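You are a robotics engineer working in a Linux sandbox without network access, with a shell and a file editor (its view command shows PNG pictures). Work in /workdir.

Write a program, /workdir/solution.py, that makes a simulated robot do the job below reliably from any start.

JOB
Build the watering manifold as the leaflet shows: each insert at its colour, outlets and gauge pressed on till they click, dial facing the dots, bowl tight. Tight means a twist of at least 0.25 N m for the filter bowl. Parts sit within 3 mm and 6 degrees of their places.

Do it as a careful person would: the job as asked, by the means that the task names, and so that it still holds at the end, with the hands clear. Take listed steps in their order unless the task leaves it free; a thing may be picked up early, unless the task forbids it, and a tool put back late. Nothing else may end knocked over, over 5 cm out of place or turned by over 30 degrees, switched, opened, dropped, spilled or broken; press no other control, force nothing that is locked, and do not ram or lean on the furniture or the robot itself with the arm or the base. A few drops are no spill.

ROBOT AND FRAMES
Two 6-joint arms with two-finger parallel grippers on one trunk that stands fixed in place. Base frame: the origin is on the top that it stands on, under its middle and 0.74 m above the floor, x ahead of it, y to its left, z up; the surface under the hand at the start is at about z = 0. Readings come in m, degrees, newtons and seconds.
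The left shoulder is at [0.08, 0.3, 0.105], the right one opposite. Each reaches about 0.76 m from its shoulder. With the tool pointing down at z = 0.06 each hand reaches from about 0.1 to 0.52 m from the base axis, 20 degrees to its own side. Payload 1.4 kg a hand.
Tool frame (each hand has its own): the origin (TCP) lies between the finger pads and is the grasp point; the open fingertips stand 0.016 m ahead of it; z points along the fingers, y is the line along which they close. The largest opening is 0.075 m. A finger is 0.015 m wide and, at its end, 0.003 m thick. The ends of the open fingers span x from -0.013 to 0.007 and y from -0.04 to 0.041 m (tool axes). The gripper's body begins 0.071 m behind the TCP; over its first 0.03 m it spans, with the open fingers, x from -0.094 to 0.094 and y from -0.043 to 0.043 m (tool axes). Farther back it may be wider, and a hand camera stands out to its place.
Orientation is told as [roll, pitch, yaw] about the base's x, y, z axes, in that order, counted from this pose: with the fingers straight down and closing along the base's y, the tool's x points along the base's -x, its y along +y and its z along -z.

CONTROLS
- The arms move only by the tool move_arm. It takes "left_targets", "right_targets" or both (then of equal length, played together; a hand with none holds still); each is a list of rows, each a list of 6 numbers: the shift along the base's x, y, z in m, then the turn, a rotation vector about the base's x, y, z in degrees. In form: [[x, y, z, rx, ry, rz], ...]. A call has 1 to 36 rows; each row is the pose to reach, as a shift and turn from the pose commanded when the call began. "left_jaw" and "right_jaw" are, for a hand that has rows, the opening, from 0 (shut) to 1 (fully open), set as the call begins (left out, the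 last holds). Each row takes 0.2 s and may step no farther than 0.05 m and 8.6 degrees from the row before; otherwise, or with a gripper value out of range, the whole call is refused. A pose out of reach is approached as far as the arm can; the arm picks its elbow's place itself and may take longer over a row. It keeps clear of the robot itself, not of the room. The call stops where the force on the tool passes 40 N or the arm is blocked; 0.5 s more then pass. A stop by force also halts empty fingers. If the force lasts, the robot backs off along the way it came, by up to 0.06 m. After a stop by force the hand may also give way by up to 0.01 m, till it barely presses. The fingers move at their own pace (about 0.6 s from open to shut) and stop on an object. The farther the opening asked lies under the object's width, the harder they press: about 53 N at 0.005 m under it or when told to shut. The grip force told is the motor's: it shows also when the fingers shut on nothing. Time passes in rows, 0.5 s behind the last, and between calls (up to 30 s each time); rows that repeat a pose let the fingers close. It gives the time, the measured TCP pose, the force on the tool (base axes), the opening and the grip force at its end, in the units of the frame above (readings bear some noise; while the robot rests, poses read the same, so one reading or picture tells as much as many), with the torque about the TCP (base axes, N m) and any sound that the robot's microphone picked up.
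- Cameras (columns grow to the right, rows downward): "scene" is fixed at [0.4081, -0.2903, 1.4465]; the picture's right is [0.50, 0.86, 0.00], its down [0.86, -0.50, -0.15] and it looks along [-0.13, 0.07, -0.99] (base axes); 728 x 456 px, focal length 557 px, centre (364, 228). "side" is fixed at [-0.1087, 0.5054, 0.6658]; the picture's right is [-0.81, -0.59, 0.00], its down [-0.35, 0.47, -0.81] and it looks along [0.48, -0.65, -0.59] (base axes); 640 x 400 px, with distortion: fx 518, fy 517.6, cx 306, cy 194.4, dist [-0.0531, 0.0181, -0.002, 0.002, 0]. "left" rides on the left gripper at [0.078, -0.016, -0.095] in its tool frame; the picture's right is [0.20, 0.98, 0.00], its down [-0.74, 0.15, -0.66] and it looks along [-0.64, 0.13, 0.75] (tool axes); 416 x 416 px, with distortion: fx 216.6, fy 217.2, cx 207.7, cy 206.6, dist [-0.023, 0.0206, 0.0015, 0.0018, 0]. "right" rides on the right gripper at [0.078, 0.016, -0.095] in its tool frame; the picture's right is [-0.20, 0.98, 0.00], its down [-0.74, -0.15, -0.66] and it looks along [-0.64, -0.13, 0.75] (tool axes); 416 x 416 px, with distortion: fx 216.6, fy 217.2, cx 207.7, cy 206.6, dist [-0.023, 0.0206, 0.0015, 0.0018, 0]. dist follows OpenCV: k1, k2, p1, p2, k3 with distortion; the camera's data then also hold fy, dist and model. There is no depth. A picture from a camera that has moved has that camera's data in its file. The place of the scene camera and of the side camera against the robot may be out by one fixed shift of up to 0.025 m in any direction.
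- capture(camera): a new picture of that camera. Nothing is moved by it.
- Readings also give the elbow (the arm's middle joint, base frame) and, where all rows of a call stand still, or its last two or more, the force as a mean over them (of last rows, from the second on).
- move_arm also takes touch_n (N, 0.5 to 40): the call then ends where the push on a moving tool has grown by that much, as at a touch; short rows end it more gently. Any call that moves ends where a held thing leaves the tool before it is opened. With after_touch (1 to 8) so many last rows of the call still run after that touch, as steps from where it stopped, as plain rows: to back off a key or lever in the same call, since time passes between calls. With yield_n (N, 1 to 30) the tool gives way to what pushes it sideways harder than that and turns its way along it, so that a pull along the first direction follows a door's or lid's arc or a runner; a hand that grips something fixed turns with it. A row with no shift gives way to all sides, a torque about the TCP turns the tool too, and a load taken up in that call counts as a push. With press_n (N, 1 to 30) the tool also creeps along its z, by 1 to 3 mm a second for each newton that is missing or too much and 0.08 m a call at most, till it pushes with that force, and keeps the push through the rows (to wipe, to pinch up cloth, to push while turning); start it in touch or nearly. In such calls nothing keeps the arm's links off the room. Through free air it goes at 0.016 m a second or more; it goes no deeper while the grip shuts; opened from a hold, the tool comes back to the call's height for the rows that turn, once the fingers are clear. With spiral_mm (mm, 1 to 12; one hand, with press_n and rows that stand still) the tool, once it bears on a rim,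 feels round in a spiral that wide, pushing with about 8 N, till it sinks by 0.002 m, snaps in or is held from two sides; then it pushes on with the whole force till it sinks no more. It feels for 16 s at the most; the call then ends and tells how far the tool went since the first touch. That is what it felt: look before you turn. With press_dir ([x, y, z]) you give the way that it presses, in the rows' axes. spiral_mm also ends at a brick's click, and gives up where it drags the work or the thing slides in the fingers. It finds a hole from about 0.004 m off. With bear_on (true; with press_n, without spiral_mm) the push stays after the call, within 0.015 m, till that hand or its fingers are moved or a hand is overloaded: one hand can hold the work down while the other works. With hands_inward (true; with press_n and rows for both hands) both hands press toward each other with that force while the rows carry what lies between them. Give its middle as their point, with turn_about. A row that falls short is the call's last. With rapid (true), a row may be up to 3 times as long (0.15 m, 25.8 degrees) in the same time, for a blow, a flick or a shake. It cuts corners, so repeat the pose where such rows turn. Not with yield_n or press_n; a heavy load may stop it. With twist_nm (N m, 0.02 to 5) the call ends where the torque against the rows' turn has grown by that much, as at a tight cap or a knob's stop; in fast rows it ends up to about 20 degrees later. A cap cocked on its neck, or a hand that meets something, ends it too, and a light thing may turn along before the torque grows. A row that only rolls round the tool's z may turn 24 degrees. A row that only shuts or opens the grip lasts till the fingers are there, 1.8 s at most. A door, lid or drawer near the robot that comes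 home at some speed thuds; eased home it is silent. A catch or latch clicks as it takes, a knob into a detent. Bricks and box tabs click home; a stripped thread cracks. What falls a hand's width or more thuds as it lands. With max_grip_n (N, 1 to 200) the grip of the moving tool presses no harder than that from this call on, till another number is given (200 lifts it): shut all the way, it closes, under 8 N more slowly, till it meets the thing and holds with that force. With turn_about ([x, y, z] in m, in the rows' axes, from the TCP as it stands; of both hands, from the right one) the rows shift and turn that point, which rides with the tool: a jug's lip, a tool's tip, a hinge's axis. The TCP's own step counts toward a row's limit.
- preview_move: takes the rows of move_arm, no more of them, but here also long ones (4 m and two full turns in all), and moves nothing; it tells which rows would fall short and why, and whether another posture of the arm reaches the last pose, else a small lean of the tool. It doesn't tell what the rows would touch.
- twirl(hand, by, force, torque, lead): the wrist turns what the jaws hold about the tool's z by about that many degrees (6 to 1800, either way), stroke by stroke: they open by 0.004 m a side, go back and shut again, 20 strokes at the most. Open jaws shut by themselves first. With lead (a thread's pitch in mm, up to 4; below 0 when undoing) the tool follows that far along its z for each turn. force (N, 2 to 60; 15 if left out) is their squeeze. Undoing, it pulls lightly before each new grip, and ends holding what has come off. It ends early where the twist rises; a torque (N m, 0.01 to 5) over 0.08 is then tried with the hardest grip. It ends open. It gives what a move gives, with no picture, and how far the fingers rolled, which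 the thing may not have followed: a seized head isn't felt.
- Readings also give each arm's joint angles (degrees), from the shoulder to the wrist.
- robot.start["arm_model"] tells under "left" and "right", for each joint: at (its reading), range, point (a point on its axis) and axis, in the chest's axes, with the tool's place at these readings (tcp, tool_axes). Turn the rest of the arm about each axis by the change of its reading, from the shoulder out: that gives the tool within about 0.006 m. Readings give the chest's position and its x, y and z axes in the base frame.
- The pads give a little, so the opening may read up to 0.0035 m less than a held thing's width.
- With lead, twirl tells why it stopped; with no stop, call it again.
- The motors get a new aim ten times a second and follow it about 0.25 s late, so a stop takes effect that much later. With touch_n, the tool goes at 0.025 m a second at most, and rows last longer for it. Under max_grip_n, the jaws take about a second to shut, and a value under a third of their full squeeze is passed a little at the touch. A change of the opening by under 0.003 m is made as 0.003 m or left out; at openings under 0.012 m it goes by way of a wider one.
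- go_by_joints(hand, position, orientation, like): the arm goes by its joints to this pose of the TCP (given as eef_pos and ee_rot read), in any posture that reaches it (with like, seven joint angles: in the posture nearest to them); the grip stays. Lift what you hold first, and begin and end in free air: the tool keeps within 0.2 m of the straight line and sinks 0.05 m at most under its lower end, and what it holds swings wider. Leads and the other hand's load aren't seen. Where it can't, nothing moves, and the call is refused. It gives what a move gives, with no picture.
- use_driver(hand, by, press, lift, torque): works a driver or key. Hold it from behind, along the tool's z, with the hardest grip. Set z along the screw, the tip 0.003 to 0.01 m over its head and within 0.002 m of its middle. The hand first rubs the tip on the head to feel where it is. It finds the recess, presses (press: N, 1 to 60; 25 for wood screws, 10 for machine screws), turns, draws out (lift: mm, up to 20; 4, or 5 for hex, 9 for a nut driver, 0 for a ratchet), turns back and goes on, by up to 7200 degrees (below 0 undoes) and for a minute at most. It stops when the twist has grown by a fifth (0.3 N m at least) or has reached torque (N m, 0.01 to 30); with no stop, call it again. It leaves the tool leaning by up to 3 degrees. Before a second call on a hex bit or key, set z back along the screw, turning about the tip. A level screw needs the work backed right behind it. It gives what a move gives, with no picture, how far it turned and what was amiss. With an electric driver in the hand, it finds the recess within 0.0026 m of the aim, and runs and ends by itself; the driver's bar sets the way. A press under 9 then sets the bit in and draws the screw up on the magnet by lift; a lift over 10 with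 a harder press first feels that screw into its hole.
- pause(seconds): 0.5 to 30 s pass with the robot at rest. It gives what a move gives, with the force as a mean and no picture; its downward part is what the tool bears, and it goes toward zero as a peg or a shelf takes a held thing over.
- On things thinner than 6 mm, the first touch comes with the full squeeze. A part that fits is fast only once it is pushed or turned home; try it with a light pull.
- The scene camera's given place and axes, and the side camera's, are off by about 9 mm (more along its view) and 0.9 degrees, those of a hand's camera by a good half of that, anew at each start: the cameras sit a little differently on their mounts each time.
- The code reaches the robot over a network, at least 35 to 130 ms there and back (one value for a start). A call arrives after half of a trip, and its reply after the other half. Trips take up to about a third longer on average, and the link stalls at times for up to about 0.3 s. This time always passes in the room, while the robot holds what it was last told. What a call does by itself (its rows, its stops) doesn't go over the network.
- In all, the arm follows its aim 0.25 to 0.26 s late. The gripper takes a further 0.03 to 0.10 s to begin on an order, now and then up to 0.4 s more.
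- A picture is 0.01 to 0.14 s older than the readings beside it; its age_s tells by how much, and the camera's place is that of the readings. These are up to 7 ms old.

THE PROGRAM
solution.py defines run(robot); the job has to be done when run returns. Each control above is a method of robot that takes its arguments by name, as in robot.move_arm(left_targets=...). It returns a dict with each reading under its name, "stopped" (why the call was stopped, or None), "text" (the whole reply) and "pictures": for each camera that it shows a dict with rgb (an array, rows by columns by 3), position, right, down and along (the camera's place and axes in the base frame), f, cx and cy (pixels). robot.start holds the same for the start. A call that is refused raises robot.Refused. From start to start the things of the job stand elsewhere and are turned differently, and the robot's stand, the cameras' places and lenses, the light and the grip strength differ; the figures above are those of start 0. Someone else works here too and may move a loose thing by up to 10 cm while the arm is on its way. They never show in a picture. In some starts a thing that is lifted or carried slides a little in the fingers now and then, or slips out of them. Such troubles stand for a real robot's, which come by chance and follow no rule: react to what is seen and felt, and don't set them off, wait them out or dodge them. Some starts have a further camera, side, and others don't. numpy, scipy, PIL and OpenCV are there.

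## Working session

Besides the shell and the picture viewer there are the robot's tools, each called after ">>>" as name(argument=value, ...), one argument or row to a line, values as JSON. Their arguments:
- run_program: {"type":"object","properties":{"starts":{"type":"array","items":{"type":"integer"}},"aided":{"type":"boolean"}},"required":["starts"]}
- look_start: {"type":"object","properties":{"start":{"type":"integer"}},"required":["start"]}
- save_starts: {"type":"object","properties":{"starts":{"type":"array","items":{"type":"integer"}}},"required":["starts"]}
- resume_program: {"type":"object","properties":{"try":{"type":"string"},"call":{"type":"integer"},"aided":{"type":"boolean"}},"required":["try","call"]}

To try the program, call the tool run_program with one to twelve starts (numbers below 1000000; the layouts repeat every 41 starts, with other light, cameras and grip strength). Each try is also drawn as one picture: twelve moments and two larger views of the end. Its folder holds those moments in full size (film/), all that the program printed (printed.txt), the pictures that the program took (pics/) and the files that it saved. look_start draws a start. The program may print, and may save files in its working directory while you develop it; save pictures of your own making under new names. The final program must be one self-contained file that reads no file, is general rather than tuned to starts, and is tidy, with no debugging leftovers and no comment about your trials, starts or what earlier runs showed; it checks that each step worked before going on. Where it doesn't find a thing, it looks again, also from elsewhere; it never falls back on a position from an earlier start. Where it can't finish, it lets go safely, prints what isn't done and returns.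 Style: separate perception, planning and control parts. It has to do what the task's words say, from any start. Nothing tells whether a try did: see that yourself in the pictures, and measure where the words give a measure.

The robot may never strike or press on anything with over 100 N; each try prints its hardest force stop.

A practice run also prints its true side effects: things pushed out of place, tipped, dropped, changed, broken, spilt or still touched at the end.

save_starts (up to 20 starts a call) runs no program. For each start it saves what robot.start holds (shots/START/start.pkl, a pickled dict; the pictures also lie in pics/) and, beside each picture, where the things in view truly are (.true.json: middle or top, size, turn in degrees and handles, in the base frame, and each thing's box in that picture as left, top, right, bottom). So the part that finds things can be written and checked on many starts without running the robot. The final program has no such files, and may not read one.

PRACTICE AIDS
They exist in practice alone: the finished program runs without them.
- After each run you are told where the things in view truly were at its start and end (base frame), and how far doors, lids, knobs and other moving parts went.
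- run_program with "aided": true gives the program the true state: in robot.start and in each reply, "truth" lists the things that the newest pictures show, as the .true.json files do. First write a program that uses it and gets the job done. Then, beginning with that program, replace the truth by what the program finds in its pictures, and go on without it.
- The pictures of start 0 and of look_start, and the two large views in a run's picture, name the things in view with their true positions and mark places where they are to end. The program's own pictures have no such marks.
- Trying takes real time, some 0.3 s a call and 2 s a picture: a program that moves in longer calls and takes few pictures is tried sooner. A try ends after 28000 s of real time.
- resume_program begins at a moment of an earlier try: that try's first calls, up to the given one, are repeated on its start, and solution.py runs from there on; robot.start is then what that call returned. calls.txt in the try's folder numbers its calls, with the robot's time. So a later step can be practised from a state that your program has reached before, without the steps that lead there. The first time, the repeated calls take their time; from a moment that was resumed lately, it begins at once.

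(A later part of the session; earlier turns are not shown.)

```bash
cd /workdir && cat src/d_planning.py
```

```text
# ======================================================================================
# Planning
# ======================================================================================

# ----- The room that the robot takes. -----

def lattice(low, high, spacing):
    """Points on the faces of a box."""
    lines = [np.linspace(a, b, int(np.ceil((b - a) / spacing)) + 1) for a, b in zip(low, high)]
    points = np.array(list(itertools.product(*lines)))
    return points[(np.isclose(points, low) | np.isclose(points, high)).any(1)]


@functools.lru_cache(maxsize=None)
def hand_points(side, narrowest, widest):
    """Points of the hand in the tool frame, for a range of openings, and a margin for each."""
    points = []
    for z in (16, 13, 9, 4, -2, -9, -17, -26, -38, -51, -64):
        back = max(-7 - (FINGER_TIP - z) * 88 / 67, -95)
        outer = widest / 2 + np.interp(-z, -FINGER_Z, FINGER_THICK)
        for x in np.linspace(back, 7, int((7 - back) / (4.5 + (FINGER_TIP - z) / 8)) + 2):
            points += [(x, sign * y, z) for sign in (-1, 1) for y in {narrowest / 2, widest / 2, outer}]
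    aside = 16 if side == "right" else -16
    camera = [(x, aside + y, z) for x, z in ((86, -86), (101, -108), (90, -125), (62, -102), (35, -115))
              for y in (-18, 0, 18)]
    points = np.vstack([points, lattice((-92, -45, -130), (4, 45, -71), 20), camera])
    return points, 1 + 6 * np.minimum((FINGER_TIP - points[:, 2]) / 90, 1)


def limb_points(links):
    """Centres of balls of LIMB_RADIUS that hold the forearm, the wrist and the motor that juts from it."""
    elbow, crank = links[2][:3, 3], place(links[2], (-60, 0, 60))
    wrist = place(links[3], [(0, 0, 74), (-40, 0, 74), (-80, 0, 62), (-80, 0, 86)])
    return np.vstack([elbow, np.linspace(crank, links[3][:3, 3], 4), wrist, place(links[5], (0, 0, 30))])


LIMB_RADIUS = 42.0


def to_segment(points, start, end):
    line = end - start
    return length(points - start - np.outer(np.clip((points - start) @ line / (line @ line), 0, 1), line))


def fixed_solids(board):
    """The walls, the arms' feet and the mast between them."""
    solids = [Solid(shift(*point), np.array([radius, radius, 45.0]), True)
              for point, radius in zip(MAST, (55, 40, 40, 40, 40, 40, 40, 90, 90))]
    solids += [Solid(board @ shift(*(WORK_AREA[1] + 130) * side), np.array([*(2000 - 1900 * side), 2000.0]))
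               for side in np.eye(2)]
    for x, y, _ in ARM_BASE.values():
        solids += [Solid(shift(x, y, 10), np.array([42.0, 105, 12])),
                   Solid(shift(x, y, 80), np.array([66.0, 66, 80]), True)]
    return solids


def arm_solids(side, joints):
    links = link_poses(side, joints)
    balls = np.vstack([np.linspace(links[1][:3, 3], links[2][:3, 3], 4), limb_points(links)])
    return [Solid(shift(*ball), np.full(3, LIMB_RADIUS + 12), True) for ball in balls] + [
        Solid(links[-1] @ shift(-44, 0, -57), np.array([62.0, 70, 83])),
        Solid(links[-1] @ shift(60, 0, -105), np.array([55.0, 45, 35]))]


def clearances(arm, room, joints, hand):
    """Height of the hand over the bench, and the gaps of hand and arm to the room and to itself."""
    links = arm.calibration.foot @ link_poses(arm.side, joints + arm.calibration.error(joints))
    local, margins = hand
    points, limbs = place(links[-1], local), limb_points(links)
    own = min(to_segment(points, links[1][:3, 3], links[2][:3, 3]).min(), to_segment(points, *limbs[[1, 4]]).min())
    gaps = np.r_[room.gaps(points, margins), room.gaps(limbs, LIMB_RADIUS), own - LIMB_RADIUS]
    return min((points[:, 2] - margins).min(), limbs[:, 2].min() - LIMB_RADIUS), gaps


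# ----- Routes through free air. -----

def raised(arm, joints, hand, height):
    """Joints that hold the hand's lowest point at the height, straight up if the arm can."""
    tool = arm.calibration.tool(joints)
    if place(tool, hand[0])[:, 2].min() >= height:
        return joints
    outward = unit((tool[:3, 3] - ARM_BASE[arm.side]) * (1, 1, 0))
    for tilt, back in sorted(itertools.product(range(0, 61, 5), range(0, 151, 25)), key=lambda way: way[0] + way[1] / 2):
        pose = nudged(tool, np.r_[-back * outward, tilt * np.cross(outward, UP)])
        option = arm.joints_for(shift(z=height - place(pose, hand[0])[:, 2].min()) @ pose)
        if joint_margin(option) > 1:
            return option
    return joints


def is_free(arm, room, path, hand, wanted):
    """Whether the path keeps the wanted gap, or near its ends the gap that it has there."""
    steps = [path[0]]
    for start, end in zip(path, path[1:]):
        count = int(np.abs((end - start) * (1, 1, 1, 0.6, 0.5, 0.3)).max() / 2.5) + 1
        steps += list(np.linspace(start, end, count + 1)[1:])
    run = np.r_[0, np.cumsum(np.abs(np.diff(steps, axis=0)).max(1))]

    def least(joints):
        height, gaps = clearances(arm, room, joints, hand)
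        return min(height, gaps.min())

    needed = np.minimum(wanted, np.minimum(least(steps[0]) + run / 2, least(steps[-1]) + (run[-1] - run) / 2) - 3)
    order = np.random.default_rng(0).permutation(len(steps))
    return all(least(steps[k]) >= needed[k] for k in order)


def plan_route(arm, room, goal, hand, cruise=95.0):
    """Joint waypoints from where the arm is to the goal: up, across and down. None if there is none."""
    start, random = arm.joints, np.random.default_rng(0)
    for wanted in (18, 8):
        for height in cruise + np.array([0, 35, 70, 120, 180]):
            first, last = raised(arm, start, hand, height), raised(arm, goal, hand, height)
            path = [start, first, raised(arm, (first + last) / 2, hand, height), last, goal]
            if is_free(arm, room, path, hand, wanted):
                return path[1:]
        for scatter in np.linspace(5, 40, 120):
            first, last = (raised(arm, end, hand, random.uniform(0, cruise + 60)) for end in (start, goal))
            middle = np.clip((first + last) / 2 + random.normal(size=6) * scatter, JOINT_LOW + 3, JOINT_HIGH - 3)
            path = [start, first, raised(arm, middle, hand, cruise), last, goal]
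            if is_free(arm, room, path, hand, wanted):
                return path[1:]
    return None


# ----- Places to look from and to wait at. -----

def stretch(joints):
    """A cost for an elbow that is nearly straight, where the arm sways and is hard to steer."""
    return np.maximum(48 - joints[..., 2], 0) / 8


def aimed(arm, point, tools, distances):
    """Joints that put the point into the open part of the picture, and the lines of sight."""
    mount = arm.calibration.mount
    sights = tools[:, :3, :3] @ mount[:3, :3] @ unit(np.array([0.03, -0.36, 1]))
    tools[:, :3, 3] = point - sights * distances[:, None] - tools[:, :3, :3] @ mount[:3, 3]
    return arm.joints_for(tools), sights


def viewpoints(arm, room, point, hand, distances=(170, 210, 260, 330), slant=0.0, avoid=None, axis=None):
    """Joint angles that show the point at about the slant from above, the handiest first.

    They keep away from the eye that is to be avoided, and look along the axis if one is given.
    """
    radial = heading(point - ARM_BASE[arm.side])
    options = np.array(list(itertools.product(distances, range(-105, 106, 15), range(-65, 36, 10), (-25, 0, 25))))
    tools = np.array([hand_pose(point, radial + yaw, pitch) @ turn(0, roll) for _, yaw, pitch, roll in options])
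    joints, sights = aimed(arm, point, tools, options[:, 0])
    cost = (options[:, 0] / 50 + np.abs(np.arccos(-sights[:, 2]) / RAD - slant) / 12
            + length((joints - arm.joints) / 120) + np.abs(options[:, 3]) / 50 + stretch(joints))
    if avoid is not None:
        cost += 6 * np.exp(-length(sights - unit(point - avoid)) ** 2 / 0.25)
    if axis is not None:
        cost += 25 * np.maximum(0.6 - np.abs(sights @ axis), 0)
    reachable = np.flatnonzero(joint_margin(joints) > 3)
    for k in reachable[np.argsort(cost[reachable])]:
        height, gaps = clearances(arm, room, joints[k], hand)
        ray = point - np.outer(np.arange(55, options[k, 0], 8), sights[k])
        if height > 45 and gaps.min() > 20 and room.gaps(ray).min() > 6:
            yield joints[k]


def calibration_views(arm, room, board, hand, seed, count=9):
    """Postures that show the board and differ much from one another, in the order of a short tour."""
    random = np.random.default_rng(seed)
    points = place(board, random.uniform((-240, -10, 30), (80, -10, 30), (4000, 3)))
    tools = np.array([hand_pose(point, heading(point - ARM_BASE[arm.side]) + random.uniform(-100, 100),
                                random.uniform(-55, 35)) @ turn(0, random.uniform(-30, 30)) for point in points])
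    distances = np.linspace(170, 420, len(points))
    joints, sights = aimed(arm, points, tools, distances)
    options = []
    for k in np.flatnonzero((joint_margin(joints) > 5) & (stretch(joints) < 1) & (sights[:, 2] < -0.55)):
        if distances[k] > 300 and len(options) > 150:
            break
        height, gaps = clearances(arm, room, joints[k], hand)
        if height > 85 and gaps.min() > 20:
            options.append(joints[k])
    if not options:
        return []
    options, weights = np.array(options), np.array([1.5, 1, 1, 1, 1.5, 0.6])
    plainest = np.argmin(np.abs(options[:, 4:]).sum(1) + np.abs(options[:, 1:4].sum(1) - 165))
    chosen = [options[plainest]]
    while len(chosen) < count:
        chosen.append(options[np.min([length((options - other) * weights) for other in chosen], axis=0).argmax()])
    tour = [chosen.pop(0)]
    while chosen:
        tour.append(chosen.pop(np.argmin(length(np.array(chosen) - tour[-1]))))
    return tour


def bench_grid(world, spacing, nearest, farthest):
    """Points of the work area at such a distance from an arm's foot."""
    grid = np.dstack(np.meshgrid(np.arange(70.0, 720, spacing), np.arange(-760.0, 500, spacing), 0)).reshape(-1, 3)
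    reach = np.min([length((grid - base)[:, :2]) for base in ARM_BASE.values()], axis=0)
    local = place(inverse(world.board), grid)[:, :2]
    inside = ((local > WORK_AREA[0] + 80) & (local < WORK_AREA[1] - 80)).all(1)
    return grid[inside & (reach > nearest) & (reach < farthest)]


def search_points(world, start):
    """Where to look for a lost part, from the start outward."""
    large = Room([solid for thing in world.things if thing.kind in ("board", "leaflet", "case") for solid in thing.solids])
    points = [point for point in bench_grid(world, 150, 60, 640) + 15 * UP if large.gaps(point[None]).min() > -20]
    return sorted([start, *points], key=lambda point: length(point - start))


def folded(swing):
    return np.array([swing, -35.0, 105, 80, 0, 0])


# ----- Where the parts go. -----

@dataclass(eq=False)
class Seat:
    """A part's place on the board, told by the height of its foot."""
    kind: str
    name: str
    x: float
    clear: float            # just over its place
    entered: float          # as deep as it goes without force, or as the hand takes it
    home: float
    tilt: float = 90.0      # the most that the hand may be tilted on it
    lead_in: float = 1.5    # how far under the clear height a peg has to be in line
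    fast: bool = False      # whether the part in it has been pushed or turned home

    def pose(self, board, height=None):
        return board @ shift(self.x, 0, self.home if height is None else height)

    def holds(self, board, pose):
        """Whether a part at this pose stands in the seat, though perhaps not all the way down, or turned."""
        miss = gap(self.pose(board), pose)
        return length(miss[:2]) < 3.5 and miss[2] < self.clear - self.home - 1.5 and lean(pose) < 14

    def has_cocked(self, board, part):
        """Whether the part is a ring that is part of the way down the neck."""
        aside = length((part.middle - self.pose(board)[:3, 3])[:2])
        return part.kind == "ring" and aside < 6 and part.middle[2] < NECK_TOP + 1

    def is_filled(self, board, pose):
        miss = gap(self.pose(board), pose)
        return length(miss[:2]) < 3 and -3 < miss[2] < 2.1 and lean(pose) < 5 and (self.kind != "gauge" or abs(miss[5]) < 4)


def leaflet_steps():
    """The seats that each step of the leaflet fills."""
    ports = list(zip(COLOURS, PORT_X))
    return [[Seat(colour, f"{colour} insert", x, PORT_TOP, 52, 43) for colour, x in ports],
            [Seat("outlet", f"outlet at the {colour} dot", x, 71, 43, 42) for colour, x in ports],
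            [Seat("ring", "seal ring", HEAD_X, NECK_TOP, 58, 42)],
            [Seat("screen", "filter screen", HEAD_X, NECK_TOP, 43, 42, lead_in=-0.8)],
            [Seat("bowl", "filter bowl", HEAD_X, 115, 57, BOWL_HOME, tilt=26)],
            [Seat("gauge", "gauge", GAUGE_X, GAUGE_PORT_TOP, 47, 44)]]


def over_seat(seat, board, hold, mount, spin, height):
    """The tool's pose for a part at this height over its seat.

    A peg comes to its hole along the camera's line of sight, since a picture tells well what
    is in line, but not so well how far off it is.
    """
    tool = seat.pose(board, height) @ turn(2, spin) @ inverse(hold)
    if seat.kind in PEGS:
        sight = tool[:3, :3] @ (hold - mount)[:3, 3]
        slope = sight[:2] / max(-sight[2], length(sight[:2]))
        tool[:2, 3] -= slope * np.clip(height - seat.clear, -seat.lead_in, 4)
    return tool


def stroke_ends(arm, room, hand, tool_at, now):
    """The spins between which the hand can turn freely, to either side of the present one."""
    ends = []
    for step in (6, -6):
        spin = now
        while abs(spin - now) < 260:
            joints = arm.joints_for(tool_at(spin + step))
            if joint_margin(joints) < 3 or clearances(arm, room, joints, hand)[1].min() < 3:
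                break
            spin += step
        ends.append(spin)
    return ends


@dataclass(eq=False)
class Station:
    """A way for a part to rest. Any of the poses will do; the hand comes and goes from rise mm above."""
    poses: np.ndarray
    rise: float = 25.0
    cost: float = 0.0
    seat: Seat = None       # if the part is to be entered there


def spins(kind, pose):
    """The poses that look the same as this one."""
    return np.array([pose @ turn(2, angle) for angle in ([0] if kind == "gauge" else range(0, 360, 15))])


def free_spots(world, room, count=7):
    """Points of the bench with bare room around them, spread over where the arms reach well."""
    grid = bench_grid(world, 20, 170, 450)
    free = np.array([room.gaps(point[None] + 10 * UP, enough=110).min() for point in grid])
    view = world.overview
    cluttered = cv2.blur((~view.bare() * view.fresh).astype(np.float32), (25, 25))
    keep = (free > 62) & (sample(cluttered, view.project(grid)) < 0.05)
    grid, merit, spots = grid[keep], free[keep] - 0.05 * length(grid[keep] - world.board[:3, 3]), []
    while len(grid) and len(spots) < count:
        spots.append(grid[merit.argmax()])
        far = length(grid - spots[-1]) > 105
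        grid, merit = grid[far], merit[far]
    return spots


def resting_stations(kind, spots, lying_too):
    """Where a part can be put down in order to take it again in another way."""
    stations = []
    for x, y, _ in spots:
        if kind != "gauge":
            stations.append(Station(spins(kind, flat(x, y, 0)), cost=1.5))
        if lying_too and kind not in ("ring", "screen"):
            stations += [Station(spins(kind, lying(kind, x, y, yaw, 0, flip)), cost=2.0)
                         for yaw in range(0, 360, 30) for flip in range(1 + (kind == "gauge"))]
    return stations


def seat_stations(seat, board):
    """The seat as the end of a part's way and, for the gauge, as a stand in which it faces some other way."""
    depth = seat.entered if seat.kind == "ring" else seat.home
    stands = [Station(spins(seat.kind, seat.pose(board, depth) @ turn(2, yaw)), seat.clear - depth + 8, 2.0 * (yaw > 0), seat)
              for yaw in range(0, 360 if seat.kind == "gauge" else 1, 20)]
    return stands[0], stands[1:]


# ----- Grasps, and chains of them that bring a part to its place. -----

@dataclass(eq=False)
class Grasp:
    """hold is the part's pose in the tool frame."""
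    hold: np.ndarray
    width: float
    opening: float
    cost: float = 0.0

    @property
    def tilt(self):
        """Of the hand against the part's axis; positive if that raises the camera."""
        return np.arctan2(self.hold[0, 2], -self.hold[2, 2]) / RAD


TIP, PAD, HALFWAY, DEEP, DEEPEST = (1, 12.5), (-1, 10), (-1, 4), (-5, 0), (-9, -14)
ACROSS = (-70, -90, -110, 70, 90, 110)
TILTS = (0, -12, -24, -34, -42, -50, -58, 12, 24, 34, 40, 46, 54, *ACROSS, -122, -132, -141, 124)


def by_the_ends(tall, pad):
    return [(tall, shift(z=tall / 2) @ turn(0, way), pad, (0, 5, 10), 2) for way in (90, -90)]


# For each part: the width that is gripped, where on the part that is, which spot of the pads goes there,
# the hand's tilts, and a cost. The ring is soft, so it is taken by its wall. The costly grips get parts out
# of corners and from afar.
GRIPS = {
    **dict.fromkeys(COLOURS, [(17, shift(z=z), pad, TILTS, cost)
                              for z, pad, cost in ((20, PAD, 0), (21, TIP, 0.1), (24, TIP, 0.2))] + by_the_ends(28, PAD)),
    "outlet": [(30, shift(z=z), pad, TILTS, cost)
               for z, pad, cost in ((26, PAD, 0), (30, PAD, 0.1), (22, DEEP, 0.2), (28, TIP, 0.3))]
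              + [(30, shift(z=12), TIP, (-90, -110, -132, -141), 1)] + by_the_ends(54, HALFWAY),
    "ring": [(8.5, shift(0, y, 3), (0, FINGER_TIP), [0], 0) for y in (-23.7, 23.7)],
    "screen": [(24, shift(z=z), PAD, TILTS, cost) for z, cost in ((56, 0), (42, 0.1))],
    "bowl": [(49, shift(z=z), pad, TILTS, cost) for z, pad, cost in ((52, PAD, 0), (50, DEEP, 0.1), (45, DEEPEST, 0.2))]
            + [(49, shift(z=z), TIP, TILTS[13:], 1) for z in (28, 56)],
    "gauge": [(20, flat(0, 0, spin, 45), PAD, TILTS, 0) for spin in (0, 180)]
             + [(44, flat(0, 0, spin, 45), pad, TILTS, cost) for spin in (90, -90) for pad, cost in ((PAD, 0.3), (TIP, 0.4))]
             + [(44, shift(z=45) @ turn(1, skew) @ turn(2, spin), TIP, ACROSS, 1)
                for skew in (-50, -25, 25, 50) for spin in (90, -90)]
             + [(14, flat(0, 0, spin, 16), TIP, (90, 110), 1.5) for spin in (90, -90)],
}


@functools.lru_cache(maxsize=None)
def grasps_for(kind):
    grasps = []
    for width, spot, (x, z), tilts, cost in GRIPS[kind]:
        for tilt, (slack, extra) in itertools.product(tilts, ((13, 0), (7, 0.8))):
            tool = spot @ DOWN @ turn(1, tilt) @ shift(-x, 0, -z)
            grasps.append(Grasp(inverse(tool), width, width + slack, cost + extra))
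    return grasps


def between_fingers(hold, meant):
    """Where closing fingers put a part that lay a little off the hold that was meant."""
    middle = place(inverse(meant), (0, 0, 10))
    return nudged(meant, gap(meant, hold, middle) * (1, 0, 1, 0, 1, 0), (0, 0, 10))


@dataclass
class Transfer:
    """One pick and one put, each as the pose of the tool, and the cost of the chain that it begins."""
    arm: object
    grasp: Grasp
    pick: np.ndarray
    put: np.ndarray
    station: Station
    is_last: bool
    cost: float

    def spin(self, board):
        """How the part is turned against the board where it is put."""
        return heading((inverse(board) @ self.put @ self.grasp.hold)[:, 0])


def posture_costs(arm, station, grasps):
    """For each grasp and pose of a station: the tool's pose, the joints and how awkward they are."""
    tools = station.poses[None] @ np.array([inverse(grasp.hold) for grasp in grasps])[:, None]
    joints = arm.joints_for(tools)
    margin = np.minimum(joint_margin(joints), joint_margin(arm.joints_for(shift(z=station.rise) @ tools)))
    cost = 1.5 * np.exp(-margin / 4) + np.abs(joints[..., 5]) / 400 + 3 * np.abs(tools[..., 2, 1]) + stretch(joints)
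    if station.seat is not None:
        tilts = np.array([[grasp.tilt] for grasp in grasps])
        cost = cost + np.abs(tilts) / 60 + np.maximum(-tilts - 20, 0) / 25
        cost = np.where(np.abs(tilts) > station.seat.tilt, np.inf, cost)
    possible = (margin > 1.5) & (tools[..., 2, 2] < -0.4) & (np.abs(tools[..., 2, 1]) < 0.5)
    return tools, joints, np.where(possible, cost, np.inf)


def is_blind(arm, room, station, tool):
    """Whether something stands between the hand's camera and the station's seat."""
    if station.seat is None:
        return False
    eye = (tool @ arm.calibration.mount)[:3, 3] + station.rise * UP
    return room.gaps(np.linspace(np.r_[station.poses[0][:2, 3], station.seat.clear + 3], eye, 15)).min() < 0


def plan_transfer(kind, stations, arms, rooms, give=0.0, held=None, regrasp=False):
    """The first transfer of the best chain from the first station to the last, or None.

    The chain is chosen by the cost of its postures; its clearances are then checked, and it
    is chosen anew until all its links have been checked. The hand may overlap things by give.
    If the part is held already, held is the arm and the grasp that the chain begins with; it
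    may then fall the last few mm onto the bench. With regrasp, that grasp goes to no seat.
    """
    grasps = grasps_for(kind) + ([held[1]] if held else [])
    holds = list(itertools.product(range(len(arms)), range(len(grasps))))
    postures = [[posture_costs(arm, station, grasps) for arm in arms] for station in stations]
    costs = np.array([np.concatenate([cost.min(1) for _, _, cost in row]) for row in postures])
    hold_costs = np.array([2 + arms[a].reluctance + grasps[g].cost for a, g in holds])
    rest_costs = np.array([station.cost for station in stations])
    checked = {}
    if held:
        first = holds.index((arms.index(held[0]), len(grasps) - 1))
        costs[0] = np.inf
        costs[0, first], checked[0, first] = 0, None
        costs[[regrasp and station.seat is not None for station in stations], first] = np.inf

    def check(node, hold):
        a, g = holds[hold]
        tools, joints, cost = (table[g] for table in postures[node][a])
        hand = hand_points(arms[a].side, grasps[g].width, grasps[g].opening)
        lowest = -0.3 - give / 3 if g < len(grasps_for(kind)) else -8
        costs[node, hold], checked[node, hold] = np.inf, None
        for k in np.argsort(cost):
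            if cost[k] >= costs[node, hold] - 0.1:
                break
            height, gaps = clearances(arms[a], rooms[a], joints[k], hand)
            if height > lowest and gaps.min() > -give:
                total = cost[k] + np.exp(-gaps / 4).sum() + max(-height, 0) / 4
                total += is_blind(arms[a], rooms[a], stations[node], tools[k])
                if total < costs[node, hold]:
                    costs[node, hold], checked[node, hold] = total, tools[k]

    while True:
        to_go = np.r_[np.full(len(stations) - 1, np.inf), 0]
        for _ in range(4):
            putting = costs + (to_go + rest_costs)[:, None]
            putting[0] = np.inf
            picking = costs + hold_costs + putting.min(0)
            to_go[:-1] = picking.min(1)[:-1]
        if np.isinf(to_go[0]):
            return None
        node, links = 0, []
        while node != len(stations) - 1 and len(links) < 10:
            hold = picking[node].argmin()
            links += [(node, hold), (putting[:, hold].argmin(), hold)]
            node = links[-1][0]
        unchecked = [link for link in links if link not in checked]
        if not unchecked:
            a, g = holds[links[0][1]]
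            transfer = Transfer(arms[a], grasps[g], checked[links[0]], checked[links[1]], stations[links[1][0]],
                                len(links) == 2, to_go[0])
            transfer.chain = [(arms[holds[h][0]].side[0], round(grasps[holds[h][1]].tilt), round(lean(stations[n].poses[0]))) for n, h in links[1::2]]  #DBG
            return transfer
        for link in set(unchecked):
            check(*link)


def room_for(arm, arms, world, without=None):
    """What an arm has to keep clear of, with the other arm where it waits."""
    others = [solid for other in arms if other is not arm for solid in arm_solids(other.side, other.waiting)]
    return Room(fixed_solids(world.board) + others + world.solids(without))


def plan_part(part, seat, arms, world, held=None, regrasp=False):
    """The next transfer on a part's way to its seat: straight there if that is handy, else by way of the bench."""
    rooms = [room_for(arm, arms, world, part) for arm in arms]
    first = Station(spins(part.kind, part.pose))
    last, stands = seat_stations(seat, world.board)
    best = plan_transfer(part.kind, [first, last], arms, rooms, 0, held, regrasp)
    if best is not None and best.cost < 8:
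        return best
    spots = free_spots(world, rooms[0])
    for lying_too, give, enough in ((False, 0, 12), (True, 0, np.inf), (True, 2, np.inf), (True, 4, np.inf)):
        stations = [first, *resting_stations(part.kind, spots, lying_too), *stands, last]
        best = plan_transfer(part.kind, stations, arms, rooms, give, held, regrasp)
        if best is not None and best.cost < enough:
            break
    return best


def plan_put_down(part, arms, world, held):
    """A transfer that lays the held part on a free spot of the bench, or None."""
    rooms = [room_for(arm, arms, world, part) for arm in arms]
    spots = free_spots(world, rooms[0])
    lowered = shift(*-part.middle[:2], -part.points[:, 2].min()) @ part.pose
    as_held = [Station(np.array([flat(x, y, yaw) @ lowered for yaw in range(0, 360, 30)])) for x, y, _ in spots]
    for station in resting_stations(part.kind, spots, True) + as_held:
        transfer = plan_transfer(part.kind, [Station(spins(part.kind, part.pose)), station], arms, rooms, 2, held)
        if transfer is not None:
            return transfer
    return None


def roomier(room, hand, tool, least):
    """A level shift of at least so many mm, and little more, that gives the hand more room."""
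    points = place(tool, hand[0])
    steps = np.vstack([circle(least + extra, count=16) for extra in (0, 1, 2)])
    return shift(*min(steps, key=lambda step: np.exp(-room.gaps(points + step, hand[1]) / 2).sum() + 0.1 * length(step)))


def first_free(arm, room, hand, options, least=3.0):
    """The first of the options, each a run of tool poses, that the arm can go through. None if there is none."""
    def is_clear(joints):
        height, gaps = clearances(arm, room, joints, hand)
        return height > 0 and gaps.min() > least

    for tools in options:
        path = arm.joints_for(np.array(tools))
        if joint_margin(path).min() > 2 and stretch(path).max() < 3 and all(map(is_clear, path)):
            return tools
    return None


def plan_turn(arm, room, hand, pivot, angle):
    """Tool poses that turn the hand by the angle about the vertical through the pivot, either way round."""
    tool, ways = arm.tool, (angle, angle - 360 * np.sign(angle))
    steps = (np.linspace(0, way, int(abs(way) / 6) + 2)[1:] for way in ways)
    return first_free(arm, room, hand, ([nudged(tool, np.r_[0, 0, 0, step * UP], pivot) for step in way] for way in steps), 0)


def plan_rake(arm, room, part):
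    """Tool poses that lay the shut fingers, turned on their side, over a far part and draw it in."""
    outward = unit((part.middle - ARM_BASE[arm.side]) * (1, 1, 0))
    tip = np.r_[part.middle[:2], max(part.points[:, 2].max() - 10, 8)]
    options = []
    for beyond, pitch, roll in itertools.product((40, 32, 24, 16, 10), (-56, -62, -68), (90, -90)):
        tool = hand_pose(tip + beyond * outward, heading(outward), pitch) @ turn(2, roll) @ shift(z=-FINGER_TIP)
        options.append([shift(z=30) @ tool, tool, shift(*-(2 * beyond + 15) * outward) @ tool])
    return first_free(arm, room, hand_points(arm.side, 0, 0), options)


def plan_tamp(arm, room, seat, board, ring):
    """Tool poses that bring the fingertips down beside the neck, one of them onto the ring's high side."""
    hand, centre = hand_points(arm.side, TAMP_OPENING, TAMP_OPENING), seat.pose(board)[:3, 3]
    yaws = [heading(ring.pose[:, 2]) + side + skew for skew in (0, 20, -20, 40, -40, 60, -60) for side in (90, -90)]
    return first_free(arm, room, hand, ([hand_pose(centre + (FINGER_TIP + z) * UP, yaw, pitch) for z in (35, 26, 8)]
                                        for yaw in yaws for pitch in (0, -20)))


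TAMP_OPENING = 46
```

```bash
cd /workdir && cat src/e_control.py
```

```text
# ======================================================================================
# Control
# ======================================================================================

PLAY = np.array([0.4, 0.5, 0.5, 0.25, 0.3, 0.3])    # how far each joint trails its command
STIFFNESS = np.array([80.0, 80, 80, 10, 10, 10])    # of each joint, N m per radian
BACKLASH = 0.16                                     # of the swing joint, unseen by its reading
STALL = 3.0                                         # how far the tool stays behind once it is held up
ROW_SHIFT, ROW_TURN, CALL_ROWS = 42.0, 7.5, 36


def told_tool(reply, side):
    pose = shift(*np.array(reply[f"{side}_eef_pos"]) * 1000)
    pose[:3, :3] = Rotation.from_euler("xyz", reply[f"{side}_ee_rot"], degrees=True).as_matrix()
    return pose @ DOWN


class Setback(Exception):
    """A step went wrong, but may be tried again."""


class Unseen(Setback):
    """No camera can be brought to show a place."""


class Arm:
    """One arm with its hand and camera. Poses are true ones, by way of the calibration."""

    def __init__(self, robot, side):
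        self.robot, self.side = robot, side
        self.read, self.slack = None, 0.0
        self.note(robot.start)
        self.aim = self.read        # the joint angles that are commanded
        self.adrift = False         # whether the aim is known only roughly
        picture = robot.start["pictures"][side]
        self.calibration = Calibration(side, inverse(told_tool(robot.start, side)) @ told_camera(picture))
        mount = find_camera_mount([picture], self.calibration.mount, self.opening)
        if mount is not None:
            self.calibration.set_mount(mount)
        self.waiting = self.joints
        self.clicks = 0
        self.reluctance = 0.0       # added to the cost of each transfer that this arm makes

    def note(self, reply):
        read = solve_joints(self.side, told_tool(reply, self.side))
        if np.isnan(read).any():
            swing, shoulder, _, elbow, wrist, bend, roll = reply[f"{self.side}_joint angles"]
            sign = 1 if self.side == "right" else -1
            read = np.array([sign * swing, shoulder, elbow, wrist, sign * (bend - 90), sign * roll])
        if self.read is not None:
            self.slack = np.clip(self.slack - (read[0] - self.read[0]), -BACKLASH, BACKLASH)
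        self.read = read
        self.reply = reply  #DBG
        self.opening = reply[f"{self.side}_opening"] * 1000
        self.twist = reply[f"{self.side}_ft_torque"][2]
        self.force = np.array(reply[f"{self.side}_contact_force"])  #DBG
        return reply

    @property
    def joints(self):
        return self.read + (self.slack, 0, 0, 0, 0, 0)

    @property
    def tool(self):
        return self.calibration.tool(self.joints)

    def joints_for(self, tool):
        return self.calibration.readings_for(tool)

    def effects(self, point):
        """For each joint: how a degree of it shifts a point of the tool and turns the tool."""
        tool = self.tool
        return np.array([gap(tool, self.calibration.tool(self.joints + 0.1 * step), point) * 10 for step in np.eye(6)])

    def send(self, rows, jaw=None, **options):
        """Plays rows of shifts (mm) and turns, counted from the commanded pose."""
        arguments = {f"{self.side}_targets": (np.array(rows, float) * (0.001, 0.001, 0.001, 1, 1, 1)).tolist()}
        if jaw is not None:
            arguments[f"{self.side}_jaw"] = float(np.clip(jaw / FULL_OPENING, 0, 1))
        lead = self.aim - self.read
        try:
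            reply = self.note(self.robot.move_arm(**arguments, **options))
        except self.robot.Refused as refusal:
            raise Setback(f"a move was refused: {refusal}") from refusal
        self.clicks += any(sound in str(reply.get("heard")) for sound in ("snap", "click"))
        if reply["stopped"]:
            self.aim, self.adrift = self.read, False
            raise Setback(f"the {self.side} arm was {reply['stopped']}")
        if any("out of reach" in key for key in reply):
            self.aim, self.adrift = self.read + lead, True
            raise Setback(f"the {self.side} arm fell short")

    def play(self, aims, **options):
        """Commands the joints through the aims."""
        aims = np.clip(aims, JOINT_LOW - 1, JOINT_HIGH + 1)
        poses = [forward(self.side, aim) for aim in self.paced([self.aim, *aims])]
        while len(poses) > 1:
            self.send([gap(poses[0], pose) for pose in poses[1:CALL_ROWS + 1]], **options)
            poses = poses[CALL_ROWS:]
        self.aim = aims[-1]

    def follow(self, path, **options):
        """Runs the joints through the path, leading each by its play."""
        trend = np.tanh(np.diff([self.joints, *path], axis=0) / 0.15)
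        self.play(path + PLAY * trend, **options)
        self.aim = self.aim + np.clip(0.3 * np.abs(trend[-1]) * (self.joints - path[-1]), -0.2, 0.2)

    def paced(self, aims):
        """The aims, with as many in between as the limits of a row ask for."""
        paced = [aims[0]]
        for start, end in zip(aims, aims[1:]):
            for count in itertools.count(1):
                steps = np.linspace(start, end, count + 1)
                poses = [forward(self.side, step) for step in steps]
                gaps = np.array([gap(a, b) for a, b in zip(poses, poses[1:])])
                if length(gaps[:, :3]).max() < ROW_SHIFT and length(gaps[:, 3:]).max() < ROW_TURN:
                    break
            paced += list(steps[1:])
        return paced

    def line(self, goal, step=15.0, **options):
        """Moves the tool straight to the goal."""
        start = self.tool
        way = gap(start, goal)
        count = int(max(length(way[:3]) / step, length(way[3:]) / 6)) + 1
        path = [self.joints_for(nudged(start, way * k / count)) for k in range(1, count + 1)]
        if joint_margin(np.array(path)).min() < -2:
            raise Setback(f"the {self.side} arm doesn't reach that far")
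        self.follow(path, **options)

    def settle(self, goal, within=0.7, point=(0, 0, 0), tries=6):
        """Corrects the pose until a point of the tool is within so many mm of its goal."""
        weights = np.array([1, 1, 0.4, 0.7, 0.7, 0.4])
        for _ in range(tries):
            tool = self.tool
            miss = gap(tool, goal, point) * weights
            if length(miss) < within:
                break
            effect = self.effects(point) * weights
            self.follow([self.joints + np.linalg.solve(effect @ effect.T + 0.2 * np.eye(6), effect @ miss)])

    def grip(self, opening, force=200):
        self.send([np.zeros(6)], opening, max_grip_n=force)

    def bending(self, point):
        """How far each joint gives for each newton that a point of the tool bears straight down."""
        return -self.effects(point)[:, 2] / 1000 / RAD / STIFFNESS / RAD

    def push(self, force, point):
        """Bears straight down on a point of the tool, leading each joint by what it gives."""
        bent = force * self.bending(point)
        aim = self.read + bent + PLAY * np.tanh(bent * RAD * STIFFNESS / 0.1)
        self.play(np.linspace(self.aim, aim, 4)[1:])

    def descend(self, tools):
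        """Lowers the tool through the poses, two at a time, till it stays behind them since it bears on something."""
        for k in range(0, len(tools), 2):
            self.follow([self.joints_for(tool) for tool in tools[k:k + 2]])
            if self.tool[2, 3] - tools[k:k + 2][-1][2, 3] > STALL:
                break

    def relax(self):
        """Stops bearing on what the hand touches."""
        self.play([self.read])

    def come_to_rest(self):
        for _ in range(8):
            before = self.tool
            self.note(self.robot.pause(seconds=0.5))
            if length(gap(before, self.tool)) < 0.5:
                break

    def find_aim(self):
        """In free air the arm comes to rest where it is commanded."""
        if self.adrift:
            self.come_to_rest()
            self.aim, self.adrift = self.read, False

    def look(self):
        self.come_to_rest()
        picture = self.robot.capture(camera=self.side)["pictures"][self.side]
        view = View(picture, self.tool @ self.calibration.mount)
        view.picture = picture  #DBG
        hide_gripper(view, self.tool, self.opening)
        return view
```

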